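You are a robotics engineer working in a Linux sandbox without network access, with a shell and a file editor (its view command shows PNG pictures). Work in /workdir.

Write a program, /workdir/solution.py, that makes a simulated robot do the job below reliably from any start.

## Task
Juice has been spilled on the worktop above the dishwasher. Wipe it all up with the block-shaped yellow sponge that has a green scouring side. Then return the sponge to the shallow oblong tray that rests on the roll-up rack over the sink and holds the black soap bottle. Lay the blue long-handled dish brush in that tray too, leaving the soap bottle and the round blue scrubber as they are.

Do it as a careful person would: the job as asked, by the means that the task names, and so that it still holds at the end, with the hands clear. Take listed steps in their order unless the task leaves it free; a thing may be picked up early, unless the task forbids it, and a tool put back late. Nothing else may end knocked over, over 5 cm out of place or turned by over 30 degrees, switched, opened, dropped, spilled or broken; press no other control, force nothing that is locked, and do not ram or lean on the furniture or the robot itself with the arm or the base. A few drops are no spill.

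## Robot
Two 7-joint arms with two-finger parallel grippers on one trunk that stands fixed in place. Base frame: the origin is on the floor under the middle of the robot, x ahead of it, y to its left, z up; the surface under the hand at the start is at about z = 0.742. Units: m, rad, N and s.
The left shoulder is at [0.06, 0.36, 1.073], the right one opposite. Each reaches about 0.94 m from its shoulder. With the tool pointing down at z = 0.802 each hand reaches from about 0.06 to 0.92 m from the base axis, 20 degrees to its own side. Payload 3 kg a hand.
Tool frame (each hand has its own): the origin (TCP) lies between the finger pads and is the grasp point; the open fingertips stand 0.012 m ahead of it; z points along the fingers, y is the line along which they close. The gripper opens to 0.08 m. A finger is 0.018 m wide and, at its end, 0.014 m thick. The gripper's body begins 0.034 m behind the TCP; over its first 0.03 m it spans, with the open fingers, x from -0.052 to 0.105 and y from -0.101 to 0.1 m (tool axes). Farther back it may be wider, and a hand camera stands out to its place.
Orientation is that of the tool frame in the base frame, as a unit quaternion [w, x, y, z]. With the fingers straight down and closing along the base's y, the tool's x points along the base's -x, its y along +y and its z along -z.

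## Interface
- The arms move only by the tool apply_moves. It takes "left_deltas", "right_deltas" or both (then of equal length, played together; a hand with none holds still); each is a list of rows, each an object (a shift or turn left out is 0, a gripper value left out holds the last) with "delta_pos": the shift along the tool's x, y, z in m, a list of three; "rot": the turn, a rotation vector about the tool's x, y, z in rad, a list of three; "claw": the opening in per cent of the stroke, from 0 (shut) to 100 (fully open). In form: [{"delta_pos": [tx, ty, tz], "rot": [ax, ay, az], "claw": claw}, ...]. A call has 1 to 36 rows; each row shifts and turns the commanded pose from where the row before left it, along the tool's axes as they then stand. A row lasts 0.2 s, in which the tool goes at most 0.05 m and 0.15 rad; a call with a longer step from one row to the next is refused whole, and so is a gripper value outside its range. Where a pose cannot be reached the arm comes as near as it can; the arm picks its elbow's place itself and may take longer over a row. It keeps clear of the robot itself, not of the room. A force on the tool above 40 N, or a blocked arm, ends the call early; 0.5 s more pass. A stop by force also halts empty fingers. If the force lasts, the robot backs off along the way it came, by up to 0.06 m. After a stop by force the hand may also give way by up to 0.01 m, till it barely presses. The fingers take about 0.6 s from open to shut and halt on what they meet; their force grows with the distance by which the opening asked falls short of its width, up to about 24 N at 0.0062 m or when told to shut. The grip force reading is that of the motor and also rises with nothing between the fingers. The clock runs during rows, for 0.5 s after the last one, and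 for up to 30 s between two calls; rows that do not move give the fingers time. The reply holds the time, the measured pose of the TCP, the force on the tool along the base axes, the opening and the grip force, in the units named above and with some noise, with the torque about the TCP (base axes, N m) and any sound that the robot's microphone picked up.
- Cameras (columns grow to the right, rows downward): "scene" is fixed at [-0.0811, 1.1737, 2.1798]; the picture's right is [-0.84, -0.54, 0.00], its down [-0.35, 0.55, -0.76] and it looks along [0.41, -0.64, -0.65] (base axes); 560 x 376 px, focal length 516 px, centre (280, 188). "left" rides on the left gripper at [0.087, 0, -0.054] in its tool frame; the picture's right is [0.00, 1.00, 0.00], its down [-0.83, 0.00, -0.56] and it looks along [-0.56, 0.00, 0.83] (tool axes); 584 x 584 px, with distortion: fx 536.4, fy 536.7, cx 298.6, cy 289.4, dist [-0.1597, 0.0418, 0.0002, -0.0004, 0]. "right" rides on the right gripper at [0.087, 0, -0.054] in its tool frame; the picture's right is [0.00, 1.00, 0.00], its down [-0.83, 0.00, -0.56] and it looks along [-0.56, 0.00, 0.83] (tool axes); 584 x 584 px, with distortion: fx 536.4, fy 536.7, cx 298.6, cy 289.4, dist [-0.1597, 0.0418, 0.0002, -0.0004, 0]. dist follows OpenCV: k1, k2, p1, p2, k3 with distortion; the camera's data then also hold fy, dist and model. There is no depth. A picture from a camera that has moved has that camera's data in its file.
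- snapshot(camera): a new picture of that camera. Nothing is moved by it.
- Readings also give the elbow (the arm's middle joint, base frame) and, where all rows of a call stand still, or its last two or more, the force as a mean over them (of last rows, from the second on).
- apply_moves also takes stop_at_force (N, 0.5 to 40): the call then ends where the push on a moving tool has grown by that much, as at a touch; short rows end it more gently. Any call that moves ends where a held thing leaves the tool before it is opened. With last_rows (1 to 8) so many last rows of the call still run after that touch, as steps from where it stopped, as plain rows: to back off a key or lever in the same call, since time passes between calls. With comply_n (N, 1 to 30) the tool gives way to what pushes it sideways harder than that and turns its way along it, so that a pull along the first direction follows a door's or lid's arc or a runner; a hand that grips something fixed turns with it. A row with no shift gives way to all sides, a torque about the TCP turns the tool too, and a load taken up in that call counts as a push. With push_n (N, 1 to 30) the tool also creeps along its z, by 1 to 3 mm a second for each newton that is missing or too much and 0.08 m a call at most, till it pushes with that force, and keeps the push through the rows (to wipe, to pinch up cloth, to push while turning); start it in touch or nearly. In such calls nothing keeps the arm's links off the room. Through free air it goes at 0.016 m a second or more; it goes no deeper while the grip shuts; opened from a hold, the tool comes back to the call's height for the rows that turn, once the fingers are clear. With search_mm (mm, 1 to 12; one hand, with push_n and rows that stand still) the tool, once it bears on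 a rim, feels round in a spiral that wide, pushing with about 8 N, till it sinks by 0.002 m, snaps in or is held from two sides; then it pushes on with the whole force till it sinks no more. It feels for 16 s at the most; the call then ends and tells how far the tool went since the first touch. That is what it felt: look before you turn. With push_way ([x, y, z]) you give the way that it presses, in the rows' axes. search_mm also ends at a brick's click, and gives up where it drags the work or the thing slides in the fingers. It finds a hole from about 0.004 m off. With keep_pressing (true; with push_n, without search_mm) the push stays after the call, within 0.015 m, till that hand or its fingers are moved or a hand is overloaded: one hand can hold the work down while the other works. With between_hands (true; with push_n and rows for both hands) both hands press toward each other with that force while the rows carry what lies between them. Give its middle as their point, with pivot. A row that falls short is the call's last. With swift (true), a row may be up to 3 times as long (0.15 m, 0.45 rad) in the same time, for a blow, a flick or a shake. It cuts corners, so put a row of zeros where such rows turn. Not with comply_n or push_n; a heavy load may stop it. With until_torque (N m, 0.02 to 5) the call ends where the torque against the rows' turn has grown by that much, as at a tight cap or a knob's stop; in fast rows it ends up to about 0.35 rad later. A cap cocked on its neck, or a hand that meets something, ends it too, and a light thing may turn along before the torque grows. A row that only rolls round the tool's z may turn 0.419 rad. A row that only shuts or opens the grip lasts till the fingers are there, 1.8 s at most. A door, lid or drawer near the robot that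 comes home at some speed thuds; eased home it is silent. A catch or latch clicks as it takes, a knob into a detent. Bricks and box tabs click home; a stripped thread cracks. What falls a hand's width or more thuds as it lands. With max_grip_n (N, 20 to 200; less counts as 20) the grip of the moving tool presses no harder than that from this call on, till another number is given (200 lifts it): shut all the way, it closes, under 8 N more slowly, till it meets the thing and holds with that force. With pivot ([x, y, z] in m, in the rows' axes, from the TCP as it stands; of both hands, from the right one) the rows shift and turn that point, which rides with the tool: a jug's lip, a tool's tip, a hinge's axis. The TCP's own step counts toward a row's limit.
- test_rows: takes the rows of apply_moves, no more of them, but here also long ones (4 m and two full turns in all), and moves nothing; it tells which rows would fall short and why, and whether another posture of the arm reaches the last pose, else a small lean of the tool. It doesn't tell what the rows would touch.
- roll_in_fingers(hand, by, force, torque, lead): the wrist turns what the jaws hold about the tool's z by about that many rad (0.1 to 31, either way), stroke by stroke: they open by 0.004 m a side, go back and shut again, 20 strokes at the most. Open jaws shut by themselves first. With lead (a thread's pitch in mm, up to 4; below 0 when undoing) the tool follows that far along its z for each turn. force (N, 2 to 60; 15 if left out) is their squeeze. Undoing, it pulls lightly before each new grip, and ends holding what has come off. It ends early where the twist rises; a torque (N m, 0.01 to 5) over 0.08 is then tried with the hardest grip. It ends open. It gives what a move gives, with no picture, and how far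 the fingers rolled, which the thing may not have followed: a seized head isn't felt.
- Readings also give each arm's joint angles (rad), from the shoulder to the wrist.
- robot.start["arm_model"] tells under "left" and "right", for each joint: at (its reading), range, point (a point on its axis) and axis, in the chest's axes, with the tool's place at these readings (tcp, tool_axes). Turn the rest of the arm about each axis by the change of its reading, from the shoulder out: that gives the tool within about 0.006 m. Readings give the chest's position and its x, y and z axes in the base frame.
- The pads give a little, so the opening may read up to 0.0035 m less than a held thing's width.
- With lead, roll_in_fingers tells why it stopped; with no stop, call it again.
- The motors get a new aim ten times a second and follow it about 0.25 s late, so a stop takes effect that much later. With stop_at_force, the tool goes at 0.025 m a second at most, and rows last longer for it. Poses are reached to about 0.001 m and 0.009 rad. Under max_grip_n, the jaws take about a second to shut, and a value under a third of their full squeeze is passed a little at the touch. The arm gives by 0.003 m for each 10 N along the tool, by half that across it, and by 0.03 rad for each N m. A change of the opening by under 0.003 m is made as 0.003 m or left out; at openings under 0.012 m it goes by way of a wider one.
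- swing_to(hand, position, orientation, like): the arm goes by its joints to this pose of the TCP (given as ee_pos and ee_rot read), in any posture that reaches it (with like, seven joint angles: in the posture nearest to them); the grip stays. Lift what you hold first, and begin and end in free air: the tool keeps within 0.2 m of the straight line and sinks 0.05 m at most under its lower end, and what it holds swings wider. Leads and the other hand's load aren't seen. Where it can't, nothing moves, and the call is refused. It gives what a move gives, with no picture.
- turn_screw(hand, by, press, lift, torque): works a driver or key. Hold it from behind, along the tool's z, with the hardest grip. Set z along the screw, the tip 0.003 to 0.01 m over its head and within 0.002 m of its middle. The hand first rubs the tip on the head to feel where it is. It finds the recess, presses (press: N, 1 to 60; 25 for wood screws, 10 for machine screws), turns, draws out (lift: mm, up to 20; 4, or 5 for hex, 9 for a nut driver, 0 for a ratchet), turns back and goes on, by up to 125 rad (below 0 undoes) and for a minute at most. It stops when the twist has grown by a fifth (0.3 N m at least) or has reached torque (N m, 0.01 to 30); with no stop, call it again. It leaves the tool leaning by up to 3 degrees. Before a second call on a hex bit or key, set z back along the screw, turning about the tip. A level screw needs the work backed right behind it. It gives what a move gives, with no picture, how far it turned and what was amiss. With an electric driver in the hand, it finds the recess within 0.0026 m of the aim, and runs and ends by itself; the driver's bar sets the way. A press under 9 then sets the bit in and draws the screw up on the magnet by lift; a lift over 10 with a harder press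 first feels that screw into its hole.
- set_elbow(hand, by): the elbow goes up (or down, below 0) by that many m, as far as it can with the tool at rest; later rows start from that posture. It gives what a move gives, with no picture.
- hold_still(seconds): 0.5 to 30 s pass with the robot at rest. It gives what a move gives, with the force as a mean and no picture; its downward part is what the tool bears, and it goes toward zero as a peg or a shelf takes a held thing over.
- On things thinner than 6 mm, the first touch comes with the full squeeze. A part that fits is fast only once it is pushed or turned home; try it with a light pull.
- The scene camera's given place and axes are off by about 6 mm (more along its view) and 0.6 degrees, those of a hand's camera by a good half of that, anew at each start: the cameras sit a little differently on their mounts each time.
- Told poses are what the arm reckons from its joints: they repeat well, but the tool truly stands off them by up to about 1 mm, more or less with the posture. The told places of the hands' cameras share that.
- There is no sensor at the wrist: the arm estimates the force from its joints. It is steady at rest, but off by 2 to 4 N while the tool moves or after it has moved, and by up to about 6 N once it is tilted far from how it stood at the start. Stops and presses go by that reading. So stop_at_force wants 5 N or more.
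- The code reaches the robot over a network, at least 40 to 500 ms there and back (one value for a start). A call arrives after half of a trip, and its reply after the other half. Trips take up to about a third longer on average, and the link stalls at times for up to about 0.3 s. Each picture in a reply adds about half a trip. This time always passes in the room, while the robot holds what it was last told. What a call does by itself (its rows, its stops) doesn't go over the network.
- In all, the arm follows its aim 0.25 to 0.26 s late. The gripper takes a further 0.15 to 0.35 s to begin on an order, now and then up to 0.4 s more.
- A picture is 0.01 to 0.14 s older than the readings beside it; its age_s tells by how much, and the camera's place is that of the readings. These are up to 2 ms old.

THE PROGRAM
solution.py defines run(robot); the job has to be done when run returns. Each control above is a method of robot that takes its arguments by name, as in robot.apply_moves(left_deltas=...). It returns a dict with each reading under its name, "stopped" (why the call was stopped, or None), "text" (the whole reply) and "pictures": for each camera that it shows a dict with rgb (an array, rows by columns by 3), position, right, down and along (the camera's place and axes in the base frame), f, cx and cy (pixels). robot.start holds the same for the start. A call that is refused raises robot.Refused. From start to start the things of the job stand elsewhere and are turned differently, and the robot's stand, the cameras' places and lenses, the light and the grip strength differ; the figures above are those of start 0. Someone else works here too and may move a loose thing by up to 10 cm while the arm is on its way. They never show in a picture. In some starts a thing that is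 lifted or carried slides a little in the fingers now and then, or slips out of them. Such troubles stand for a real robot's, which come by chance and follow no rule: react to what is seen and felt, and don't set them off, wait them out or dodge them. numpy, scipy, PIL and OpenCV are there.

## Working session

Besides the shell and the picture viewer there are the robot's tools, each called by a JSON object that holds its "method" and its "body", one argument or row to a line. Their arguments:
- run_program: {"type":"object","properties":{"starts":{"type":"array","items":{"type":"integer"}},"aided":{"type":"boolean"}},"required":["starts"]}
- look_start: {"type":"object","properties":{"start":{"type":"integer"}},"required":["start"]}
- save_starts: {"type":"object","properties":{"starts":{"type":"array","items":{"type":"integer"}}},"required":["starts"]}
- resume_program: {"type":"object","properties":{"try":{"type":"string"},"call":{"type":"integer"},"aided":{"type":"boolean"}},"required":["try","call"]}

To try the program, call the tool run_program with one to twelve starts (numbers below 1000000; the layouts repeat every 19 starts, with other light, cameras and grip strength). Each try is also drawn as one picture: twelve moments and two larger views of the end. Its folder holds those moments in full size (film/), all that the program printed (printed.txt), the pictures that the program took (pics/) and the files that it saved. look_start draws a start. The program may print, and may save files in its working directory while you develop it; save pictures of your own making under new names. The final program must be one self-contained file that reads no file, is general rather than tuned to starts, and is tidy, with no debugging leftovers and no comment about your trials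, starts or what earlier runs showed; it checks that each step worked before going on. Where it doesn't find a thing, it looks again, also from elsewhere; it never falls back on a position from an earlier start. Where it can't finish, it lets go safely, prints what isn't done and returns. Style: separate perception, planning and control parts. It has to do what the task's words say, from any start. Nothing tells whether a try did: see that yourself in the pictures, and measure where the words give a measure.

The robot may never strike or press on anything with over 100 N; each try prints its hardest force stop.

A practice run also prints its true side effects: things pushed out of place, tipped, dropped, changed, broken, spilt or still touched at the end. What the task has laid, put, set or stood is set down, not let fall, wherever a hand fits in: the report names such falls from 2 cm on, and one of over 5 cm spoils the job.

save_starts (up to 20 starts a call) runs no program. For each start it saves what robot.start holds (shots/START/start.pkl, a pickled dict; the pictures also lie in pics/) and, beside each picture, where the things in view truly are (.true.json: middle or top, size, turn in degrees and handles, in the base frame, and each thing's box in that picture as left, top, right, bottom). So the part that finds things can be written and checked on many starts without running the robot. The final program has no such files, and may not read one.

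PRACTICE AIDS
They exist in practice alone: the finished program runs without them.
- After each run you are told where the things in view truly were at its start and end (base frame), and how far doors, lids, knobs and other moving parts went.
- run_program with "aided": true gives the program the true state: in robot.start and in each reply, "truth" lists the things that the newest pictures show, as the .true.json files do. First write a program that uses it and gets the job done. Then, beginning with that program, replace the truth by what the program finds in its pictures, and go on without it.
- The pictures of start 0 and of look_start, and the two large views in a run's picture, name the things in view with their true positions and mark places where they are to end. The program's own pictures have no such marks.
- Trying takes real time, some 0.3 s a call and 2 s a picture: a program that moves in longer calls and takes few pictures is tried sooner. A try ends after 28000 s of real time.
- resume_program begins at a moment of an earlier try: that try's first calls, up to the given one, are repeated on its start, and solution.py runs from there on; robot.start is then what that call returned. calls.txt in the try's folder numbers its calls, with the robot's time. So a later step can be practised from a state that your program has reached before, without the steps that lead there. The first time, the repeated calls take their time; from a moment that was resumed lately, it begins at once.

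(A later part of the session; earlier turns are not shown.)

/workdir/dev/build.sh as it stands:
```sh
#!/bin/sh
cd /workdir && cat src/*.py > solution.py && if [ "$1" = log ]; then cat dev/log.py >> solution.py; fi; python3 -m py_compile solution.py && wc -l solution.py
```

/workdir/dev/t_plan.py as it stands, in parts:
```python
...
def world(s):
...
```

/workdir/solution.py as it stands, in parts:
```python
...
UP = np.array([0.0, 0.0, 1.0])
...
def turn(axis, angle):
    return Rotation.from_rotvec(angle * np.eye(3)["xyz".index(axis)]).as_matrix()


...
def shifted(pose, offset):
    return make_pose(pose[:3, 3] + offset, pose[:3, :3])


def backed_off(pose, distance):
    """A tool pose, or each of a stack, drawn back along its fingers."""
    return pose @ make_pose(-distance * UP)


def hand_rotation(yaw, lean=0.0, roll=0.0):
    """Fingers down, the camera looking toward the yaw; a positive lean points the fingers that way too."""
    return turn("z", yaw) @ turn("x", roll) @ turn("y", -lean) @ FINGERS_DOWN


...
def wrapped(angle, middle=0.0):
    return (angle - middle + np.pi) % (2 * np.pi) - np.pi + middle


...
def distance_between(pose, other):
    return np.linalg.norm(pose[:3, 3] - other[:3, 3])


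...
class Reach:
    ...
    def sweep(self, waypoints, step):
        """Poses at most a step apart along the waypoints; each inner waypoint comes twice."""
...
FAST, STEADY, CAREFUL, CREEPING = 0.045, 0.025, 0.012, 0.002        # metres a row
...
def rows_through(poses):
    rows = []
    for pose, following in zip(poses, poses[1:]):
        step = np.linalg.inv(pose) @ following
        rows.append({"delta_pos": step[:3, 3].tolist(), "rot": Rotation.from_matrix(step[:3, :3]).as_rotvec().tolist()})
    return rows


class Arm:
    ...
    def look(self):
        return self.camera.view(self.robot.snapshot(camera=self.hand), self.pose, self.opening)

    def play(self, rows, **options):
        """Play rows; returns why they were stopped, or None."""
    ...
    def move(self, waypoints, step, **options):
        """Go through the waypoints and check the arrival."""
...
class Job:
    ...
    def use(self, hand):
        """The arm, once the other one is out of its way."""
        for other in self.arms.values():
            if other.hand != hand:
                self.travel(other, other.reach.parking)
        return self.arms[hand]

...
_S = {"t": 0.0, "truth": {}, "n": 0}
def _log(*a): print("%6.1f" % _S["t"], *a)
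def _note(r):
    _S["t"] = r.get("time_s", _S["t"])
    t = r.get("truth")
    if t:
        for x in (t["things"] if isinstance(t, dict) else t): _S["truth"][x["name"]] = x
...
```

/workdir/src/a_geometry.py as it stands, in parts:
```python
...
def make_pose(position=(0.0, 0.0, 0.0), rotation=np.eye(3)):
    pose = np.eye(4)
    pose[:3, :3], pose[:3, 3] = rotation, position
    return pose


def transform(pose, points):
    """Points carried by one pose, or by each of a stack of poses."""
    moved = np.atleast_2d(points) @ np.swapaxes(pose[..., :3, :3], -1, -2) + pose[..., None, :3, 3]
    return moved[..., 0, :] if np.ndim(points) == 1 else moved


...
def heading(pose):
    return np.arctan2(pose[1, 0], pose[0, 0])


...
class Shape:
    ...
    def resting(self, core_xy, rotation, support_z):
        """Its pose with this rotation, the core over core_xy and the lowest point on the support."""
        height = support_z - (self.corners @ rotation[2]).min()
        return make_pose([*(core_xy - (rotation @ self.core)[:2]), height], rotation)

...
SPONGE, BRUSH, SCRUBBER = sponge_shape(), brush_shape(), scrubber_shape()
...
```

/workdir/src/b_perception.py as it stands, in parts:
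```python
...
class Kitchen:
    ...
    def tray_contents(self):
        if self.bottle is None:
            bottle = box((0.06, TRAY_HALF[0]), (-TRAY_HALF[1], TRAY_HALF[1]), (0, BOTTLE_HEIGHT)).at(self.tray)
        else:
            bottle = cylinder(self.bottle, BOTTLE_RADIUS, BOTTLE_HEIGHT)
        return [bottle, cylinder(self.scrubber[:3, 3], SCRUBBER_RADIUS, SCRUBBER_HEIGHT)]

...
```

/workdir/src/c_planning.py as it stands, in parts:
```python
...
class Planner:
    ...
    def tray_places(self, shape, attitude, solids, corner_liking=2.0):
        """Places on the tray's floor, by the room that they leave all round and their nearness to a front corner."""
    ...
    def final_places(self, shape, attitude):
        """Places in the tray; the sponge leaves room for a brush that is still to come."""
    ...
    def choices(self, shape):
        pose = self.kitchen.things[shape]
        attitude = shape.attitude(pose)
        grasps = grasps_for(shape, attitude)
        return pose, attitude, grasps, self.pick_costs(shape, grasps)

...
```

View /workdir/out/m.png

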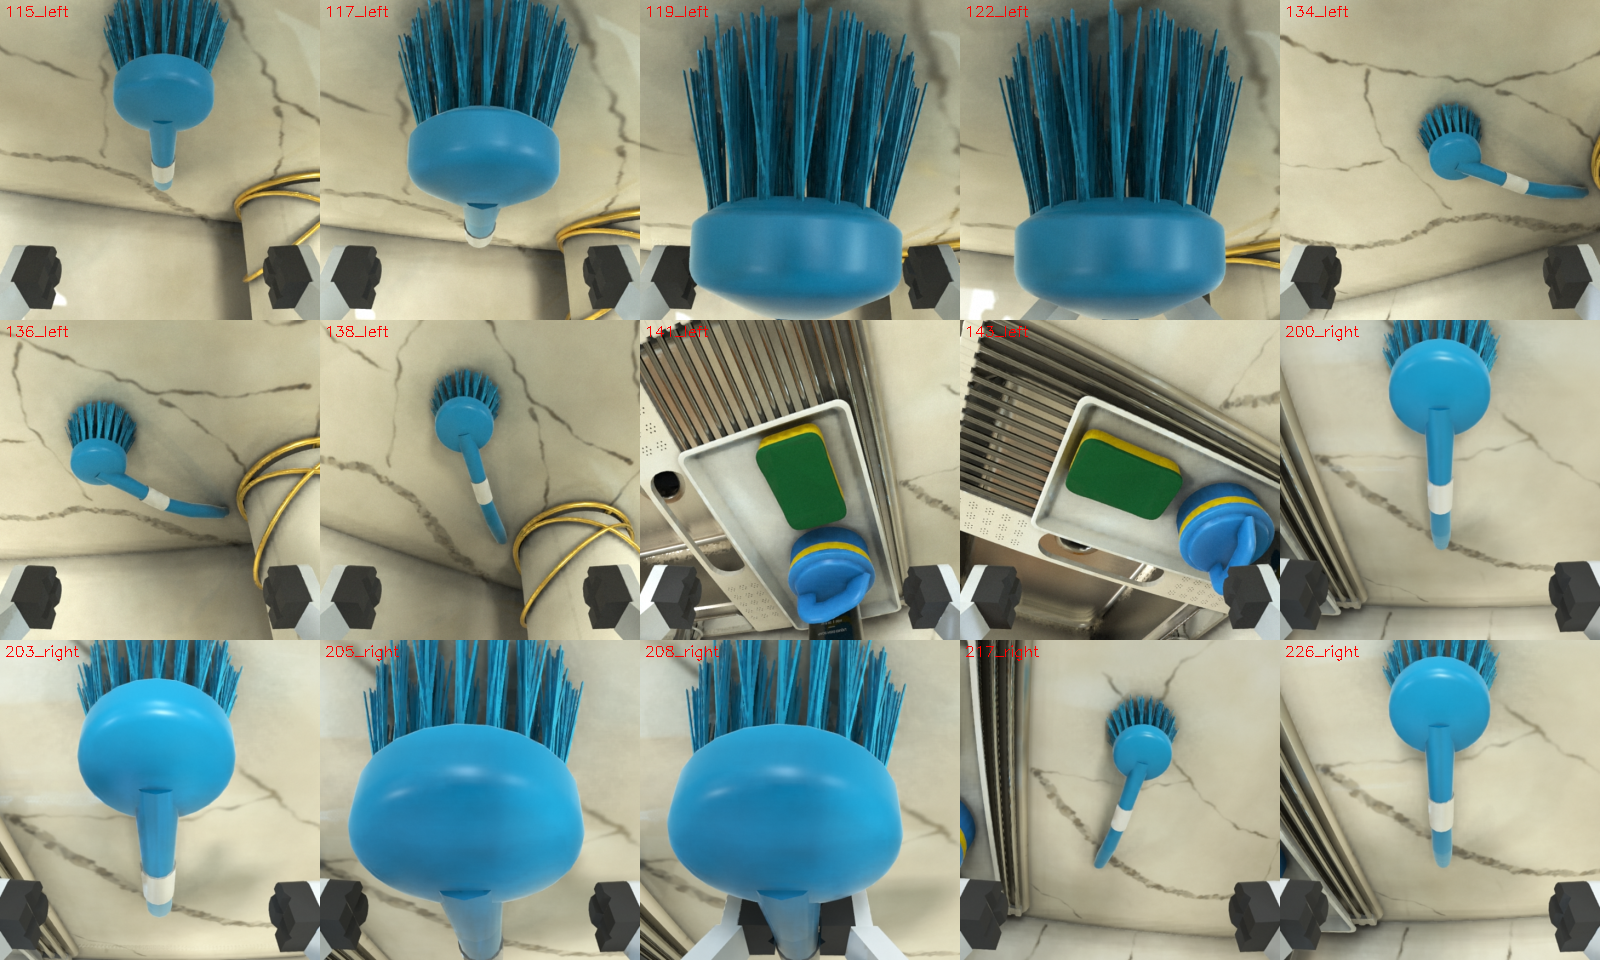

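```bash
cd /workdir && sed -n 400,430p runs/009_start0/printed.txt | grep -v "look " | cut -c1-150; python3 - <<'E'
import sys; sys.path.insert(0,'/workdir/dev'); sys.argv=['x']
from t_plan import *
import pickle,glob
fs=sorted(glob.glob('runs/009_start0/v*.pkl'),key=lambda f:int(f.split('/v')[-1][:-4]))
print(len(fs))
k,P,off=world(0)
k.things[SPONGE]=k.tray@make_pose((-0.106,0.027,0.014))
for att in BRUSH.attitudes:
    k.things[BRUSH]=BRUSH.resting(np.array([0.6,0.15]),att,0.915)
    pose,a,gr,picks=P.choices(BRUSH); fin=P.final_places(BRUSH,att); fin2=P.tray_places(BRUSH,att,k.tray_contents())
    print(att[2], 'neck h',transform(pose,np.array([[0.045,0,0.052],[0.07,0,0.05],[0.1,0,0.043]]))[:,2]-0.915,len(gr),picks.min(),len(fin.costs),fin.costs[:1],len(fin2.costs),fin2.costs[:1],[(transform(np.linalg.inv(k.tray)@p,BRUSH.core),heading(p)) for p in fin2.poses[:1]])
E
grep -n "look" runs/009_start0/printed.txt | awk '$2>340 && $2<360'
```

```text
 340.1    mv r 4  [0.5043, 0.0667, 1.0245] F [-0.6, -1.9, -0.1] w 0.0 18.9 stopped in row 4 (right hand): the held thing left the tool; the commanded 
trying again: the right arm was stopped (stopped in row 4 (right hand): the held thing left the tool; the commanded pose is now the measured one)
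 341.7    mv r 1  [0.5043, 0.0669, 1.0245] F [-0.6, -1.8, 0.1] w 0.0741 0.0 
 342.6    mv r 1  [0.5043, 0.0669, 1.0244] F [-0.5, -1.8, 0.1] w 0.0741 0.1 
 344.6    mv r 7  [0.5041, 0.0663, 1.1146] F [-1.3, -1.8, 0.5] w 0.0741 0.0 
 345.6    mv r 1  [0.5041, 0.0663, 1.1145] F [-1.3, -1.9, 0.3] w 0.08 0.1 
 346.4    mv r 1  [0.5041, 0.0663, 1.1145] F [-1.2, -1.9, 0.4] w 0.08 0.1 
 347.9    mv r 4  [0.4625, 0.0411, 1.1286] F [0.6, 0.3, -0.9] w 0.08 0.1 
 350.1    mv r 7  [0.5056, -0.0055, 1.1279] F [-1.1, 2.1, 0.9] w 0.08 0.0 
 350.1   measure dish brush m 0.82 at [0.513 0.209 0.949] yaw 167 tilt 3 bottom 0.9169 ERR [-152.2   51.4   12.3] yaw 6.2
 353.8    mv r 11  [0.4202, -0.4402, 1.1938] F [-2.1, -0.6, -1.4] w 0.08 0.1 
 355.9    mv l 7  [0.3569, 0.2216, 1.1278] F [-0.3, 0.3, 1.1] w 0.08 0.0 
 358.1    mv l 7  [0.3776, 0.2805, 1.1273] F [-1.0, -1.0, 0.5] w 0.08 0.1 
 358.1   measure dish brush m 0.89 at [0.513 0.203 0.937] yaw -26 tilt 92 bottom 0.9094 ERR [-0.8  0.9 -2.8] yaw -6.5
 361.1    mv l 5  [0.5241, 0.2257, 1.128] F [-1.2, 0.2, -0.4] w 0.08 0.1 
 363.4    mv l 7  [0.5026, 0.1676, 1.1279] F [-0.6, -0.1, 1.1] w 0.08 0.1 
 363.4   measure dish brush m 0.88 at [0.511 0.203 0.939] yaw -26 tilt 94 bottom 0.9125 ERR [-2.3  1.2 -0.7] yaw -6.5
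 363.4   settle dish brush m 0.88 at [0.511 0.203 0.939] yaw -26 tilt 94 bottom 0.9125 ERR [-2.3  1.2 -0.7] yaw -6.5
 366.7    mv l 8  [0.565, -0.1083, 1.1443] F [-0.1, 0.9, -0.1] w 0.08 0.0 
 369.0    mv l 7  [0.6062, -0.0592, 1.1453] F [-0.3, -0.9, 1.1] w 0.08 0.1 
 369.0   measure sponge m 0.95 at [ 0.644 -0.131  0.944] yaw 3 tilt 1 bottom 0.9289 ERR [-0.3  0.1 -2.1] yaw -89.4
 369.0   settle sponge m 0.95 at [ 0.644 -0.131  0.944] yaw 2 tilt 0 bottom 0.9300 ERR [-0.2  0.2 -2. ] yaw -89.7
 369.0 PLAN sponge left site [0.    0.    0.007] tilt/yaw [-0.   -0.15  0.04] goal [0.741 0.308 0.927] 0 cost 3.6 strokes 0
171
[0. 0. 1.] neck h [0.052 0.05  0.043] 323 0.0346306762511917 300 [0.748] 300 [0.288] [(array([-0.13 , -0.039,  0.033]), np.float64(-0.09))]
[-0.169 -0.933 -0.319] neck h [0.015 0.011 0.008] 74 inf 34 [1.41] 71 [1.09] [(array([-0.136, -0.036,  0.028]), np.float64(-0.010000000000000009))]
[-0.169  0.933 -0.319] neck h [0.015 0.011 0.008] 75 inf 121 [1.284] 300 [0.383] [(array([-0.109, -0.03 ,  0.028]), np.float64(-0.20999999999999994))]
[-0.1   -0.425 -0.9  ] neck h [0.007 0.006 0.009] 11 inf 80 [1.782] 261 [0.686] [(array([-0.133, -0.033,  0.028]), np.float64(-0.09))]
[-0.1    0.425 -0.9  ] neck h [0.007 0.006 0.009] 12 inf 300 [0.957] 300 [0.21] [(array([-0.127, -0.033,  0.028]), np.float64(-0.17))]
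408: 347.9    look r v100
410: 350.1    look r v101
414: 355.9    look l v102
416: 358.1    look l v103
```

```bash
cd /workdir && cat > dev/e5.py <<'E'


def run(robot):
    job = Job(robot); arm = job.arms["left"]
    job.use("left")
    def brush():
        x = _S["truth"]["dish brush"]; a = np.radians(x["yaw"]) + np.pi
        return np.array(x["centre"]), a
    _note(robot.start)
    for i, (dz, closure) in enumerate([(0, 0), (0, 0), (-0.002, 0), (-0.002, 0), (0, 0.011), (0, 0.011), (0.002, 0)]):
        c, a = brush()
        if c[2] < 0.937: print("toppled"); break
        P = make_pose([*(c[:2] - 0.082 * np.array([np.cos(a), np.sin(a)])), 0.915], turn("z", a))
        T = P @ make_pose((0.047, 0, 0.052 + dz), hand_rotation(0))
        arm.move([backed_off(T, 0.08)], FAST); arm.move([T], STEADY)
        arm.play([{"claw": closure / 0.0008}, {}, {}])
        print("CYCLE", i, dz, closure, brush())
        s = arm.play(rows_through(arm.reach.sweep([arm.pose, shifted(T, 0.06 * UP)], STEADY)) + [{}])
        print("  lifted", brush())
        if not s:
            s = arm.play(rows_through(arm.reach.sweep([arm.pose, shifted(T, [-0.05, -0.05, 0.06]), shifted(T, 0.06 * UP), T], STEADY)) + [{}])
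            print("  back", brush())
        arm.play([{"claw": 100}])
        arm.move([backed_off(arm.pose, 0.1)], FAST)
        arm.look()
E
dev/build.sh log; cat dev/e5.py >> solution.py
```

```text
1556 solution.py
```

{"method": "run_program", "body": {
  "starts": [0,3],
  "aided": true
}}

```text
start 0: the program crashed; ended at 84 s after 54 calls; force stops 0; side effects: dish brush was let fall 4 cm into its place; picture: runs/010_start0/film.png
truly, at the start (base frame, m): sponge middle [0.58, 0.35, 0.929]; dish brush middle [0.769, 0.334, 0.94], turned -159.0 degrees; scrubber grip middle [0.778, -0.138, 1.0], turned -78.0 degrees; soap pump middle [0.892, -0.166, 1.147], slid to -0.0 (shut 0.0, open 0.011); rack rod middle [0.703, -0.122, 0.925], turned to 0.0 degrees (shut 0.0, open 42.0); rack rod middle [0.703, -0.137, 0.925], turned to 0.0 degrees (shut 0.0, open 42.0); rack rod middle [0.703, -0.107, 0.925], turned to 0.0 degrees (shut 0.0, open 42.0); rack rod middle [0.703, -0.152, 0.925], turned to -0.0 degrees (shut 0.0, open 42.0); rack rod middle [0.703, -0.092, 0.925], turned to -0.0 degrees (shut 0.0, open 42.0); rack rod middle [0.703, -0.167, 0.925], turned to -0.0 degrees (shut 0.0, open 42.0); rack rod middle [0.703, -0.077, 0.925], turned to -0.0 degrees (shut 0.0, open 42.0); rack rod middle [0.703, -0.182, 0.925], turned to 0.0 degrees (shut 0.0, open 42.0); rack rod middle [0.703, -0.061, 0.925], turned to 0.0 degrees (shut 0.0, open 42.0); pot scrubber middle [0.778, -0.138, 0.953]; rack rod middle [0.703, -0.197, 0.925], turned to -0.0 degrees (shut 0.0, open 42.0); rack rod middle [0.703, -0.046, 0.925], turned to -0.0 degrees (shut 0.0, open 42.0)
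truly, at the end (base frame, m): sponge middle [0.58, 0.35, 0.929]; dish brush middle [0.871, 0.341, 0.94], turned -165.0 degrees; paper towel roll middle [0.866, 0.562, 1.062], turned -90.0 degrees; paper towel holder middle [0.866, 0.562, 1.078], turned -90.0 degrees; pull-down spray head middle [0.741, -0.456, 1.174], slid to -0.0 (shut 0.0, open 0.058); rack rod middle [0.703, -0.046, 0.925], turned to -0.0 degrees (shut 0.0, open 42.0); roll-up drying rack middle [0.703, -0.288, 0.924], turned -90.0 degrees; rack rod middle [0.703, -0.061, 0.925], turned to 0.0 degrees (shut 0.0, open 42.0); rack rod middle [0.703, -0.243, 0.925], turned to -0.0 degrees (shut 0.0, open 42.0); rack rod middle [0.703, -0.228, 0.925], turned to -0.0 degrees (shut 0.0, open 42.0); rack rod middle [0.703, -0.077, 0.925], turned to -0.0 degrees (shut 0.0, open 42.0); tap spout middle [0.863, -0.456, 1.251], turned to 0.0 degrees (shut 0.0, open 35.0)
truly, parts that move: soap pump slides from 0 (shut) to 11 (open) mm: -0 at the start, -0 to -0 on the way, -0 at the end; rack rod turns from 0 (shut) to 42 (open) degrees: 0 at the start, 0 to 0 on the way, 0 at the end; rack rod turns from 0 (shut) to 42 (open) degrees: 0 at the start, 0 to 0 on the way, 0 at the end; rack rod turns from 0 (shut) to 42 (open) degrees: 0 at the start, 0 to 0 on the way, 0 at the end; rack rod turns from 0 (shut) to 42 (open) degrees: -0 at the start, -0 to -0 on the way, -0 at the end; rack rod turns from 0 (shut) to 42 (open) degrees: -0 at the start, -0 to -0 on the way, -0 at the end; rack rod turns from 0 (shut) to 42 (open) degrees: -0 at the start, -0 to -0 on the way, -0 at the end; rack rod turns from 0 (shut) to 42 (open) degrees: -0 at the start, -0 to -0 on the way, -0 at the end
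7755982974))
  56.3    mv l 4  [0.835, 0.3212, 1.0269] F [-0.7, -1.0, -0.6] w 0.0143 13.6 
  lifted (array([0.869, 0.323, 0.999]), np.float64(0.03490658503988664))
  59.4    mv l 12  [0.8336, 0.3214, 0.9675] F [-0.4, 0.6, 0.7] w 0.0144 12.4 
  back (array([0.868, 0.323, 0.94 ]), np.float64(0.03490658503988664))
  61.0    mv l 1  [0.8336, 0.3214, 0.9671] F [-0.8, 0.9, 0.1] w 0.08 0.1 
  62.5    mv l 4  [0.8344, 0.3213, 1.0671] F [-1.2, -0.4, 0.8] w 0.08 0.0 
  62.5    look l v05
  63.7    mv l 2  [0.832, 0.3206, 1.0466] F [-1.4, 0.7, -0.1] w 0.08 0.0 
  65.4    mv l 5  [0.8332, 0.3198, 0.9672] F [-0.3, -0.2, 0.6] w 0.08 0.0 
  67.2    mv l 3  [0.8332, 0.3198, 0.9673] F [-0.2, -0.2, 0.8] w 0.0145 12.5 
CYCLE 5 0 0.011 (array([0.868, 0.322, 0.94 ]), np.float64(0.05235987755982974))
  68.6    mv l 4  [0.8328, 0.3207, 1.0266] F [-0.6, -0.4, -0.2] w 0.0145 11.7 
  lifted (array([0.868, 0.323, 1.   ]), np.float64(0.05235987755982974))
  71.7    mv l 12  [0.8326, 0.3197, 0.9668] F [-0.7, -0.8, 0.0] w 0.0145 12.7 
  back (array([0.868, 0.322, 0.94 ]), np.float64(0.05235987755982974))
  73.3    mv l 1  [0.8327, 0.3198, 0.9668] F [-0.6, -0.8, 0.6] w 0.0798 0.0 
  74.7    mv l 4  [0.8339, 0.3199, 1.0669] F [-1.1, 0.2, 0.9] w 0.0798 0.1 
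  74.7    look l v06
  76.2    mv l 2  [0.832, 0.3204, 1.0492] F [-1.2, -1.5, 0.1] w 0.0798 0.2 
  77.8    mv l 5  [0.8331, 0.3201, 0.969] F [-0.7, -0.6, 0.6] w 0.0798 0.0 
  79.6    mv l 3  [0.8331, 0.3201, 0.969] F [-0.8, -0.5, 0.6] w 0.0141 23.6 
CYCLE 6 0.002 0 (array([0.868, 0.322, 0.94 ]), np.float64(0.05235987755982974))
  80.9    mv l 4  [0.8337, 0.32, 1.0276] F [-1.3, 1.0, 0.3] w 0.0 18.8 stopped in row 4 (left hand): the held thing left the tool; the commanded pose is now the measured one
  lifted (array([0.871, 0.341, 0.94 ]), np.float64(0.2617993877991496))
  82.5    mv l 1  [0.8337, 0.3201, 1.0278] F [-1.4, -0.2, 1.3] w 0.0799 0.1 
  83.6    mv l 4  [0.8324, 0.3195, 1.083] F [-0.2, -1.3, 0.5] w 0.0799 0.1 
Traceback (most recent call last):
  File "solution.py", line 1580, in run
    arm.move([backed_off(arm.pose, 0.1)], FAST)
    ~~~~~~~~^^^^^^^^^^^^^^^^^^^^^^^^^^^^^^^^^^^
  File "solution.py", line 1143, in move
    raise Setback(f"the {self.hand} arm fell short")
<run_path>.Setback: the left arm fell short

start 3: the program ran to its end; ended at 96 s after 57 calls; force stops 0; side effects: none; picture: runs/010_start3/film.png
truly, at the start (base frame, m): sponge middle [0.58, 0.3, 0.929]; sponge tray top [0.757, -0.203, 0.932], turned -90.0 degrees; dish brush middle [0.721, 0.193, 0.94], turned 108.0 degrees; rack rod middle [0.703, -0.202, 0.925], turned to -0.0 degrees (shut 0.0, open 42.0); rack rod middle [0.703, -0.187, 0.925], turned to 0.0 degrees (shut 0.0, open 42.0); rack rod middle [0.703, -0.217, 0.925], turned to -0.0 degrees (shut 0.0, open 42.0); rack rod middle [0.703, -0.172, 0.925], turned to 0.0 degrees (shut 0.0, open 42.0); rack rod middle [0.703, -0.232, 0.925], turned to 0.0 degrees (shut 0.0, open 42.0); rack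 rod middle [0.703, -0.157, 0.925], turned to 0.0 degrees (shut 0.0, open 42.0); rack rod middle [0.703, -0.247, 0.925], turned to -0.0 degrees (shut 0.0, open 42.0); rack rod middle [0.703, -0.142, 0.925], turned to -0.0 degrees (shut 0.0, open 42.0); rack rod middle [0.703, -0.262, 0.925], turned to 0.0 degrees (shut 0.0, open 42.0); rack rod middle [0.703, -0.126, 0.925], turned to -0.0 degrees (shut 0.0, open 42.0); scrubber grip middle [0.778, -0.188, 1.0], turned -78.0 degrees; rack rod middle [0.703, -0.277, 0.925], turned to -0.0 degrees (shut 0.0, open 42.0); rack rod middle [0.703, -0.111, 0.925], turned to 0.0 degrees (shut 0.0, open 42.0)
truly, at the end (base frame, m): sponge middle [0.58, 0.3, 0.929]; dish brush middle [0.86, 0.107, 0.931], turned 99.0 degrees; rack rod middle [0.703, -0.096, 0.925], turned to -0.0 degrees (shut 0.0, open 42.0); rack rod middle [0.703, -0.111, 0.925], turned to 0.0 degrees (shut 0.0, open 42.0); rack rod middle [0.703, -0.126, 0.925], turned to -0.0 degrees (shut 0.0, open 42.0); rack rod middle [0.703, -0.142, 0.925], turned to -0.0 degrees (shut 0.0, open 42.0); rack rod middle [0.703, -0.157, 0.925], turned to 0.0 degrees (shut 0.0, open 42.0); scrubber grip middle [0.778, -0.188, 1.0], turned -78.0 degrees; rack rod middle [0.703, -0.172, 0.925], turned to 0.0 degrees (shut 0.0, open 42.0); pot scrubber middle [0.778, -0.188, 0.953]; rack rod middle [0.703, -0.187, 0.925], turned to 0.0 degrees (shut 0.0, open 42.0); rack rod middle [0.703, -0.202, 0.925], turned to -0.0 degrees (shut 0.0, open 42.0); sponge tray middle [0.757, -0.203, 0.938], turned -88.0 degrees; paper towel roll middle [0.866, 0.512, 1.062], turned -90.0 degrees; rack rod middle [0.703, -0.217, 0.925], turned to -0.0 degrees (shut 0.0, open 42.0);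 roll-up drying rack middle [0.703, -0.338, 0.924], turned -90.0 degrees
truly, parts that move: rack rod turns from 0 (shut) to 42 (open) degrees: -0 at the start, -0 to -0 on the way, -0 at the end; rack rod turns from 0 (shut) to 42 (open) degrees: 0 at the start, 0 to 0 on the way, 0 at the end; rack rod turns from 0 (shut) to 42 (open) degrees: -0 at the start, -0 to -0 on the way, -0 at the end; rack rod turns from 0 (shut) to 42 (open) degrees: 0 at the start, 0 to 0 on the way, 0 at the end; rack rod turns from 0 (shut) to 42 (open) degrees: 0 at the start, 0 to 0 on the way, 0 at the end; rack rod turns from 0 (shut) to 42 (open) degrees: 0 at the start, 0 to 0 on the way, 0 at the end; rack rod turns from 0 (shut) to 42 (open) degrees: -0 at the start, -0 to -0 on the way, -0 at the end; rack rod turns from 0 (shut) to 42 (open) degrees: -0 at the start, -0 to -0 on the way, -0 at the end
.7055, 0.1463, 1.0657] F [0.7, -0.5, -0.1] w 0.0796 0.1 
  55.7    look l v04
  57.4    mv l 2  [0.7059, 0.1451, 1.0466] F [-0.4, 0.9, 1.3] w 0.0796 0.0 
  59.2    mv l 5  [0.7061, 0.1459, 0.9666] F [-0.3, 0.0, 0.6] w 0.0796 0.1 
  61.7    mv l 3  [0.7061, 0.146, 0.9669] F [-0.3, -0.1, 0.3] w 0.0142 24.4 
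CYCLE 4 0 0.011 (array([0.716, 0.112, 0.94 ]), np.float64(5.009094953223726))
  63.3    mv l 4  [0.7057, 0.1458, 1.0268] F [-0.5, -1.3, 0.7] w 0.0142 24.4 
  lifted (array([0.715, 0.112, 1.   ]), np.float64(5.009094953223726))
  66.4    mv l 12  [0.7063, 0.1455, 0.9668] F [-0.3, -2.4, -0.4] w 0.0142 24.8 
  back (array([0.716, 0.112, 0.94 ]), np.float64(5.009094953223726))
  68.2    mv l 1  [0.7064, 0.1456, 0.9668] F [-0.1, -2.5, 0.1] w 0.0797 0.0 
  69.8    mv l 4  [0.7059, 0.1452, 1.0673] F [0.6, 0.1, 0.2] w 0.0797 0.0 
  69.8    look l v05
  71.3    mv l 2  [0.706, 0.1449, 1.0467] F [0.4, -0.1, -0.8] w 0.0797 0.0 
  73.0    mv l 5  [0.7061, 0.1458, 0.9668] F [-1.5, -0.2, 0.8] w 0.0797 0.1 
  75.1    mv l 3  [0.7061, 0.1457, 0.9668] F [-1.3, -0.1, 0.6] w 0.0142 24.1 
CYCLE 5 0 0.011 (array([0.716, 0.112, 0.94 ]), np.float64(5.009094953223726))
  76.6    mv l 4  [0.7059, 0.1453, 1.0272] F [1.6, -0.9, 0.4] w 0.0142 24.1 
  lifted (array([0.716, 0.111, 1.   ]), np.float64(5.009094953223726))
  79.8    mv l 12  [0.7052, 0.1459, 0.9669] F [0.4, 0.9, 0.0] w 0.0142 24.2 
  back (array([0.715, 0.112, 0.94 ]), np.float64(5.009094953223726))
  81.3    mv l 1  [0.7053, 0.1459, 0.967] F [0.3, 0.6, 0.4] w 0.08 0.1 
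  82.8    mv l 4  [0.7054, 0.1458, 1.0672] F [0.1, -1.9, 0.8] w 0.08 0.0 
  82.8    look l v06
  84.3    mv l 2  [0.705, 0.1458, 1.0482] F [-0.4, -0.5, -0.4] w 0.08 0.0 
  86.1    mv l 5  [0.7042, 0.1453, 0.9694] F [-0.5, -1.0, 0.6] w 0.08 0.1 
  88.2    mv l 3  [0.7041, 0.1453, 0.9694] F [-0.9, -1.1, 0.9] w 0.0138 44.2 
CYCLE 6 0.002 0 (array([0.714, 0.112, 0.94 ]), np.float64(5.009094953223726))
  89.7    mv l 4  [0.7051, 0.1457, 1.0289] F [-1.5, -0.9, -0.9] w 0.0138 44.7 
  lifted (array([0.715, 0.112, 1.   ]), np.float64(5.009094953223726))
  92.2    mv l 12  [0.705, 0.1454, 1.0008] F [0.0, 0.4, 0.7] w 0.0 34.0 stopped in row 10 (left hand): the held thing left the tool; the commanded pose is now the measured one
  back (array([0.808, 0.097, 0.946]), np.float64(4.939281783143953))
  93.8    mv l 1  [0.7051, 0.1452, 1.0009] F [-1.6, -0.7, 1.1] w 0.0798 0.0 
  95.3    mv l 4  [0.7045, 0.1454, 1.1014] F [0.3, 0.6, 0.5] w 0.0798 0.1 
  95.3    look l v07
```

```bash
cd /workdir; for r in runs/01[01]_*; do echo $r; grep -A4 CYCLE $r/printed.txt | grep -v "^--" | cut -c1-150; done
```

```text
runs/010_start0
CYCLE 0 0 0 (array([0.769, 0.334, 0.94 ]), np.float64(0.36651914291880905))
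   9.9    mv l 4  [0.7367, 0.3211, 1.0267] F [-1.0, 0.3, 0.5] w 0.0 18.9 stopped in row 4 (left hand): the held thing left the tool; the commanded pos
  lifted (array([0.849, 0.356, 0.943]), np.float64(0.2617993877991496))
  11.3    mv l 1  [0.7368, 0.3211, 1.0267] F [-1.1, 0.3, 0.5] w 0.08 0.1 
  12.7    mv l 4  [0.7369, 0.3205, 1.1273] F [-1.3, -1.2, 0.0] w 0.08 0.0 
CYCLE 1 0 0 (array([0.852, 0.355, 0.94 ]), np.float64(0.22689280275926293))
  19.5    mv l 4  [0.8174, 0.3473, 1.0272] F [-0.1, -0.1, -0.7] w 0.0141 24.1 
  lifted (array([0.851, 0.355, 1.   ]), np.float64(0.22689280275926293))
  22.6    mv l 12  [0.818, 0.3476, 0.9671] F [-0.6, -0.2, 1.2] w 0.0141 23.7 
  back (array([0.852, 0.356, 0.94 ]), np.float64(0.22689280275926293))
CYCLE 2 -0.002 0 (array([0.852, 0.356, 0.94 ]), np.float64(0.22689280275926293))
  32.2    mv l 4  [0.818, 0.347, 1.0251] F [-0.8, -1.6, -0.9] w 0.0143 23.7 
  lifted (array([0.852, 0.355, 1.   ]), np.float64(0.22689280275926293))
  35.3    mv l 12  [0.8176, 0.3463, 0.9652] F [-0.4, 0.2, 0.9] w 0.0143 23.8 
  back (array([0.851, 0.355, 0.941]), np.float64(0.22689280275926293))
CYCLE 3 -0.002 0 (array([0.852, 0.355, 0.94 ]), np.float64(0.22689280275926293))
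  44.5    mv l 4  [0.8175, 0.347, 1.0248] F [0.0, -0.1, 1.0] w 0.0143 23.6 
  lifted (array([0.852, 0.355, 1.   ]), np.float64(0.22689280275926293))
  46.7    mv l 12  [0.8183, 0.3468, 1.0217] F [-2.2, 0.6, 0.8] w 0.0 18.8 stopped in row 9 (left hand): the held thing left the tool; the commanded po
  back (array([0.869, 0.323, 0.94 ]), np.float64(0.05235987755982974))
CYCLE 4 0 0.011 (array([0.869, 0.323, 0.94 ]), np.float64(0.05235987755982974))
  56.3    mv l 4  [0.835, 0.3212, 1.0269] F [-0.7, -1.0, -0.6] w 0.0143 13.6 
  lifted (array([0.869, 0.323, 0.999]), np.float64(0.03490658503988664))
  59.4    mv l 12  [0.8336, 0.3214, 0.9675] F [-0.4, 0.6, 0.7] w 0.0144 12.4 
  back (array([0.868, 0.323, 0.94 ]), np.float64(0.03490658503988664))
CYCLE 5 0 0.011 (array([0.868, 0.322, 0.94 ]), np.float64(0.05235987755982974))
  68.6    mv l 4  [0.8328, 0.3207, 1.0266] F [-0.6, -0.4, -0.2] w 0.0145 11.7 
  lifted (array([0.868, 0.323, 1.   ]), np.float64(0.05235987755982974))
  71.7    mv l 12  [0.8326, 0.3197, 0.9668] F [-0.7, -0.8, 0.0] w 0.0145 12.7 
  back (array([0.868, 0.322, 0.94 ]), np.float64(0.05235987755982974))
CYCLE 6 0.002 0 (array([0.868, 0.322, 0.94 ]), np.float64(0.05235987755982974))
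  80.9    mv l 4  [0.8337, 0.32, 1.0276] F [-1.3, 1.0, 0.3] w 0.0 18.8 stopped in row 4 (left hand): the held thing left the tool; the commanded pose 
  lifted (array([0.871, 0.341, 0.94 ]), np.float64(0.2617993877991496))
  82.5    mv l 1  [0.8337, 0.3201, 1.0278] F [-1.4, -0.2, 1.3] w 0.0799 0.1 
  83.6    mv l 4  [0.8324, 0.3195, 1.083] F [-0.2, -1.3, 0.5] w 0.0799 0.1 
runs/010_start3
CYCLE 0 0 0 (array([0.721, 0.193, 0.94 ]), np.float64(5.026548245743669))
  10.3    mv l 4  [0.7104, 0.2261, 1.0269] F [-0.2, -0.6, -0.1] w 0.0138 43.9 
  lifted (array([0.722, 0.192, 1.   ]), np.float64(5.026548245743669))
  12.0    mv l 12  [0.6663, 0.1819, 1.0274] F [-2.0, -2.6, -1.1] w 0.0 29.7 stopped in row 5 (left hand): the held thing left the tool; the commanded 
  back (array([0.717, 0.115, 0.94 ]), np.float64(5.026548245743669))
CYCLE 1 0 0 (array([0.717, 0.116, 0.94 ]), np.float64(5.009094953223726))
  22.7    mv l 4  [0.7071, 0.1504, 1.0267] F [0.3, -1.9, -0.4] w 0.0139 44.4 
  lifted (array([0.717, 0.116, 0.999]), np.float64(5.026548245743669))
  25.8    mv l 12  [0.7069, 0.1482, 0.9675] F [0.2, -1.4, 1.1] w 0.0139 44.3 
  back (array([0.717, 0.114, 0.94 ]), np.float64(5.026548245743669))
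CYCLE 2 -0.002 0 (array([0.717, 0.114, 0.94 ]), np.float64(5.026548245743669))
  36.1    mv l 4  [0.7064, 0.1469, 1.0246] F [-1.6, -1.6, -0.6] w 0.0139 43.8 
  lifted (array([0.717, 0.114, 1.   ]), np.float64(5.026548245743669))
  39.3    mv l 12  [0.7062, 0.147, 0.9658] F [0.2, -1.6, 2.3] w 0.0139 44.0 
  back (array([0.716, 0.114, 0.942]), np.float64(5.026548245743669))
CYCLE 3 -0.002 0 (array([0.717, 0.113, 0.94 ]), np.float64(5.009094953223726))
  49.3    mv l 4  [0.706, 0.1461, 1.0247] F [-0.4, -1.2, 1.1] w 0.014 44.0 
  lifted (array([0.716, 0.113, 0.999]), np.float64(5.009094953223726))
  52.5    mv l 12  [0.7067, 0.1458, 0.9658] F [-1.0, -2.1, 4.4] w 0.014 43.9 
  back (array([0.716, 0.112, 0.94 ]), np.float64(5.009094953223726))
CYCLE 4 0 0.011 (array([0.716, 0.112, 0.94 ]), np.float64(5.009094953223726))
  63.3    mv l 4  [0.7057, 0.1458, 1.0268] F [-0.5, -1.3, 0.7] w 0.0142 24.4 
  lifted (array([0.715, 0.112, 1.   ]), np.float64(5.009094953223726))
  66.4    mv l 12  [0.7063, 0.1455, 0.9668] F [-0.3, -2.4, -0.4] w 0.0142 24.8 
  back (array([0.716, 0.112, 0.94 ]), np.float64(5.009094953223726))
CYCLE 5 0 0.011 (array([0.716, 0.112, 0.94 ]), np.float64(5.009094953223726))
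  76.6    mv l 4  [0.7059, 0.1453, 1.0272] F [1.6, -0.9, 0.4] w 0.0142 24.1 
  lifted (array([0.716, 0.111, 1.   ]), np.float64(5.009094953223726))
  79.8    mv l 12  [0.7052, 0.1459, 0.9669] F [0.4, 0.9, 0.0] w 0.0142 24.2 
  back (array([0.715, 0.112, 0.94 ]), np.float64(5.009094953223726))
CYCLE 6 0.002 0 (array([0.714, 0.112, 0.94 ]), np.float64(5.009094953223726))
  89.7    mv l 4  [0.7051, 0.1457, 1.0289] F [-1.5, -0.9, -0.9] w 0.0138 44.7 
  lifted (array([0.715, 0.112, 1.   ]), np.float64(5.009094953223726))
  92.2    mv l 12  [0.705, 0.1454, 1.0008] F [0.0, 0.4, 0.7] w 0.0 34.0 stopped in row 10 (left hand): the held thing left the tool; the commanded pos
  back (array([0.808, 0.097, 0.946]), np.float64(4.939281783143953))
```

```bash
cd /workdir && cat > dev/e5.py <<'E'


def run(robot):
    job = Job(robot); arm = job.arms["left"]
    job.use("left")
    def brush():
        x = _S["truth"]["dish brush"]; a = np.radians(x["yaw"]) + np.pi
        return np.array(x["centre"]), a
    _note(robot.start)
    home = make_pose([0.64, 0.18, 0.915], turn("z", 0.0))
    variants = {"neck_soft": ((0.047, 0, 0.05), 0.012), "head_soft": ((0.004, 0, 0.046), 0.044), "band_full": ((0.07, 0, 0.048), 0.0)}
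    far = True
    for i, name in enumerate(["neck_soft"] * 7 + ["head_soft"] * 5 + ["band_full"] * 5):
        site, closure = variants[name]
        c, a = brush()
        if c[2] < 0.937: print("toppled"); break
        P = make_pose([*(c[:2] - 0.082 * np.array([np.cos(a), np.sin(a)])), 0.915], turn("z", a))
        G = make_pose(site, hand_rotation(0)); T = P @ G
        if distance_between(T, arm.pose) > 0.006:
            arm.play([{"claw": 100}] + rows_through(arm.reach.sweep([arm.pose, shifted(arm.pose, [0, 0, max(0.001, 1.02 - arm.pose[2, 3])]), backed_off(T, 0.05), T], FAST)) + [{}])
        arm.play([{"claw": closure / 0.0008}, {}, {}]); g = arm.grip_force; w = arm.opening
        H = home @ G
        s = arm.play(rows_through(arm.reach.sweep([arm.pose, shifted(T, 0.05 * UP), shifted(H, [-0.04, -0.03, 0.05]), shifted(H, 0.05 * UP), H], STEADY)) + [{}])
        b = brush()
        print("CYCLE", i, name, w, g, "end", arm.opening, arm.grip_force, b[0], round(np.degrees(wrapped(b[1]))), (s or "")[:60])
        arm.play([{"claw": min(100, closure / 0.0008 + 35)}])
        if s: arm.play([{}] * 5); arm.look()
E
dev/build.sh log; sed -i 's/^def _log(\*a): print/def _log(*a): str/; s/str("%6.1f" % _S\["t"\], \*a)/pass/' solution.py; cat dev/e5.py >> solution.py
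```

```text
1556 solution.py
```

{"method": "run_program", "body": {
  "starts": [0],
  "aided": true
}}

```text
start 0: the program ran to its end; ended at 136 s after 63 calls; force stops 0; side effects: none; picture: runs/011_start0/film.png
truly, at the start (base frame, m): sponge middle [0.58, 0.35, 0.929]; dish brush middle [0.769, 0.334, 0.94], turned -159.0 degrees; scrubber grip middle [0.778, -0.138, 1.0], turned -78.0 degrees; soap pump middle [0.892, -0.166, 1.147], slid to -0.0 (shut 0.0, open 0.011); rack rod middle [0.703, -0.122, 0.925], turned to 0.0 degrees (shut 0.0, open 42.0); rack rod middle [0.703, -0.137, 0.925], turned to 0.0 degrees (shut 0.0, open 42.0); rack rod middle [0.703, -0.107, 0.925], turned to 0.0 degrees (shut 0.0, open 42.0); rack rod middle [0.703, -0.152, 0.925], turned to -0.0 degrees (shut 0.0, open 42.0); rack rod middle [0.703, -0.092, 0.925], turned to -0.0 degrees (shut 0.0, open 42.0); rack rod middle [0.703, -0.167, 0.925], turned to -0.0 degrees (shut 0.0, open 42.0); rack rod middle [0.703, -0.077, 0.925], turned to -0.0 degrees (shut 0.0, open 42.0); rack rod middle [0.703, -0.182, 0.925], turned to 0.0 degrees (shut 0.0, open 42.0); rack rod middle [0.703, -0.061, 0.925], turned to 0.0 degrees (shut 0.0, open 42.0); pot scrubber middle [0.778, -0.138, 0.953]; rack rod middle [0.703, -0.197, 0.925], turned to -0.0 degrees (shut 0.0, open 42.0); rack rod middle [0.703, -0.046, 0.925], turned to -0.0 degrees (shut 0.0, open 42.0)
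truly, at the end (base frame, m): sponge middle [0.58, 0.35, 0.929]; dish brush middle [0.722, 0.18, 0.94], turned 180.0 degrees; pull-down spray head middle [0.741, -0.456, 1.174], slid to -0.0 (shut 0.0, open 0.058); pot scrubber middle [0.778, -0.138, 0.953]; scrubber grip middle [0.778, -0.138, 1.0], turned -78.0 degrees; sponge tray middle [0.757, -0.153, 0.938], turned -88.0 degrees; rack rod middle [0.703, -0.197, 0.925], turned to -0.0 degrees (shut 0.0, open 42.0); dish soap bottle middle [0.892, -0.16, 1.027], turned -90.0 degrees; rack rod middle [0.703, -0.212, 0.925], turned to 0.0 degrees (shut 0.0, open 42.0); rack rod middle [0.703, -0.228, 0.925], turned to -0.0 degrees (shut 0.0, open 42.0); paper towel holder middle [0.866, 0.562, 1.078], turned -90.0 degrees; roll-up drying rack middle [0.703, -0.288, 0.924], turned -90.0 degrees; rack rod middle [0.703, -0.243, 0.925], turned to -0.0 degrees (shut 0.0, open 42.0); paper towel roll middle [0.866, 0.562, 1.062], turned -90.0 degrees; soap pump middle [0.892, -0.166, 1.147], slid to -0.0 (shut 0.0, open 0.011); tap spout middle [0.863, -0.456, 1.251], turned to 0.0 degrees (shut 0.0, open 35.0)
truly, parts that move: soap pump slides from 0 (shut) to 11 (open) mm: -0 at the start, -0 to -0 on the way, -0 at the end; rack rod turns from 0 (shut) to 42 (open) degrees: 0 at the start, 0 to 0 on the way, 0 at the end; rack rod turns from 0 (shut) to 42 (open) degrees: 0 at the start, 0 to 0 on the way, 0 at the end; rack rod turns from 0 (shut) to 42 (open) degrees: 0 at the start, 0 to 0 on the way, 0 at the end; rack rod turns from 0 (shut) to 42 (open) degrees: -0 at the start, -0 to -0 on the way, -0 at the end; rack rod turns from 0 (shut) to 42 (open) degrees: -0 at the start, -0 to -0 on the way, -0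 at the end; rack rod turns from 0 (shut) to 42 (open) degrees: -0 at the start, -0 to -0 on the way, -0 at the end; rack rod turns from 0 (shut) to 42 (open) degrees: -0 at the start, -0 to -0 on the way, -0 at the end
CYCLE 0 neck_soft 0.0147 9.7 end 0.0147 9.5 [0.722 0.18  0.94 ] 0 
CYCLE 1 neck_soft 0.0147 9.7 end 0.0147 9.5 [0.722 0.18  0.94 ] 0 
CYCLE 2 neck_soft 0.0147 9.4 end 0.0147 9.2 [0.722 0.18  0.94 ] 0 
CYCLE 3 neck_soft 0.0147 9.2 end 0.0124 0.1 [0.793 0.207 0.941] 15 stopped in row 6 (left hand): the held thing left the tool; 
CYCLE 4 neck_soft 0.0147 8.9 end 0.0147 11.3 [0.723 0.18  0.94 ] 0 
CYCLE 5 neck_soft 0.0147 9.6 end 0.0147 9.4 [0.722 0.179 0.94 ] 0 
CYCLE 6 neck_soft 0.0147 9.2 end 0.0108 0.2 [0.706 0.158 0.945] -2 stopped in row 6 (left hand): the held thing left the tool; 
CYCLE 7 head_soft 0.0476 13.9 end 0.0476 14.1 [0.722 0.18  0.94 ] 0 
CYCLE 8 head_soft 0.0476 13.9 end 0.0476 13.9 [0.723 0.179 0.941] 0 
CYCLE 9 head_soft 0.0476 13.8 end 0.0476 13.8 [0.724 0.179 0.941] -1 
CYCLE 10 head_soft 0.0476 13.9 end 0.0476 14.2 [0.725 0.18  0.94 ] 0 
CYCLE 11 head_soft 0.0476 13.5 end 0.0476 14.0 [0.725 0.18  0.941] 0 
CYCLE 12 band_full 0.0143 24.0 end 0.0141 24.2 [0.723 0.18  0.943] 0 
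CYCLE 13 band_full 0.0143 23.9 end 0.0143 24.4 [0.725 0.18  0.94 ] 0 
CYCLE 14 band_full 0.0143 24.3 end 0.0143 23.6 [0.725 0.179 0.94 ] 0 
CYCLE 15 band_full 0.0143 23.9 end 0.0 17.1 [0.724 0.145 0.94 ] -17 stopped in row 7 (left hand): the held thing left the tool; 
CYCLE 16 band_full 0.0143 23.8 end 0.0142 24.0 [0.722 0.18  0.94 ] 0
```

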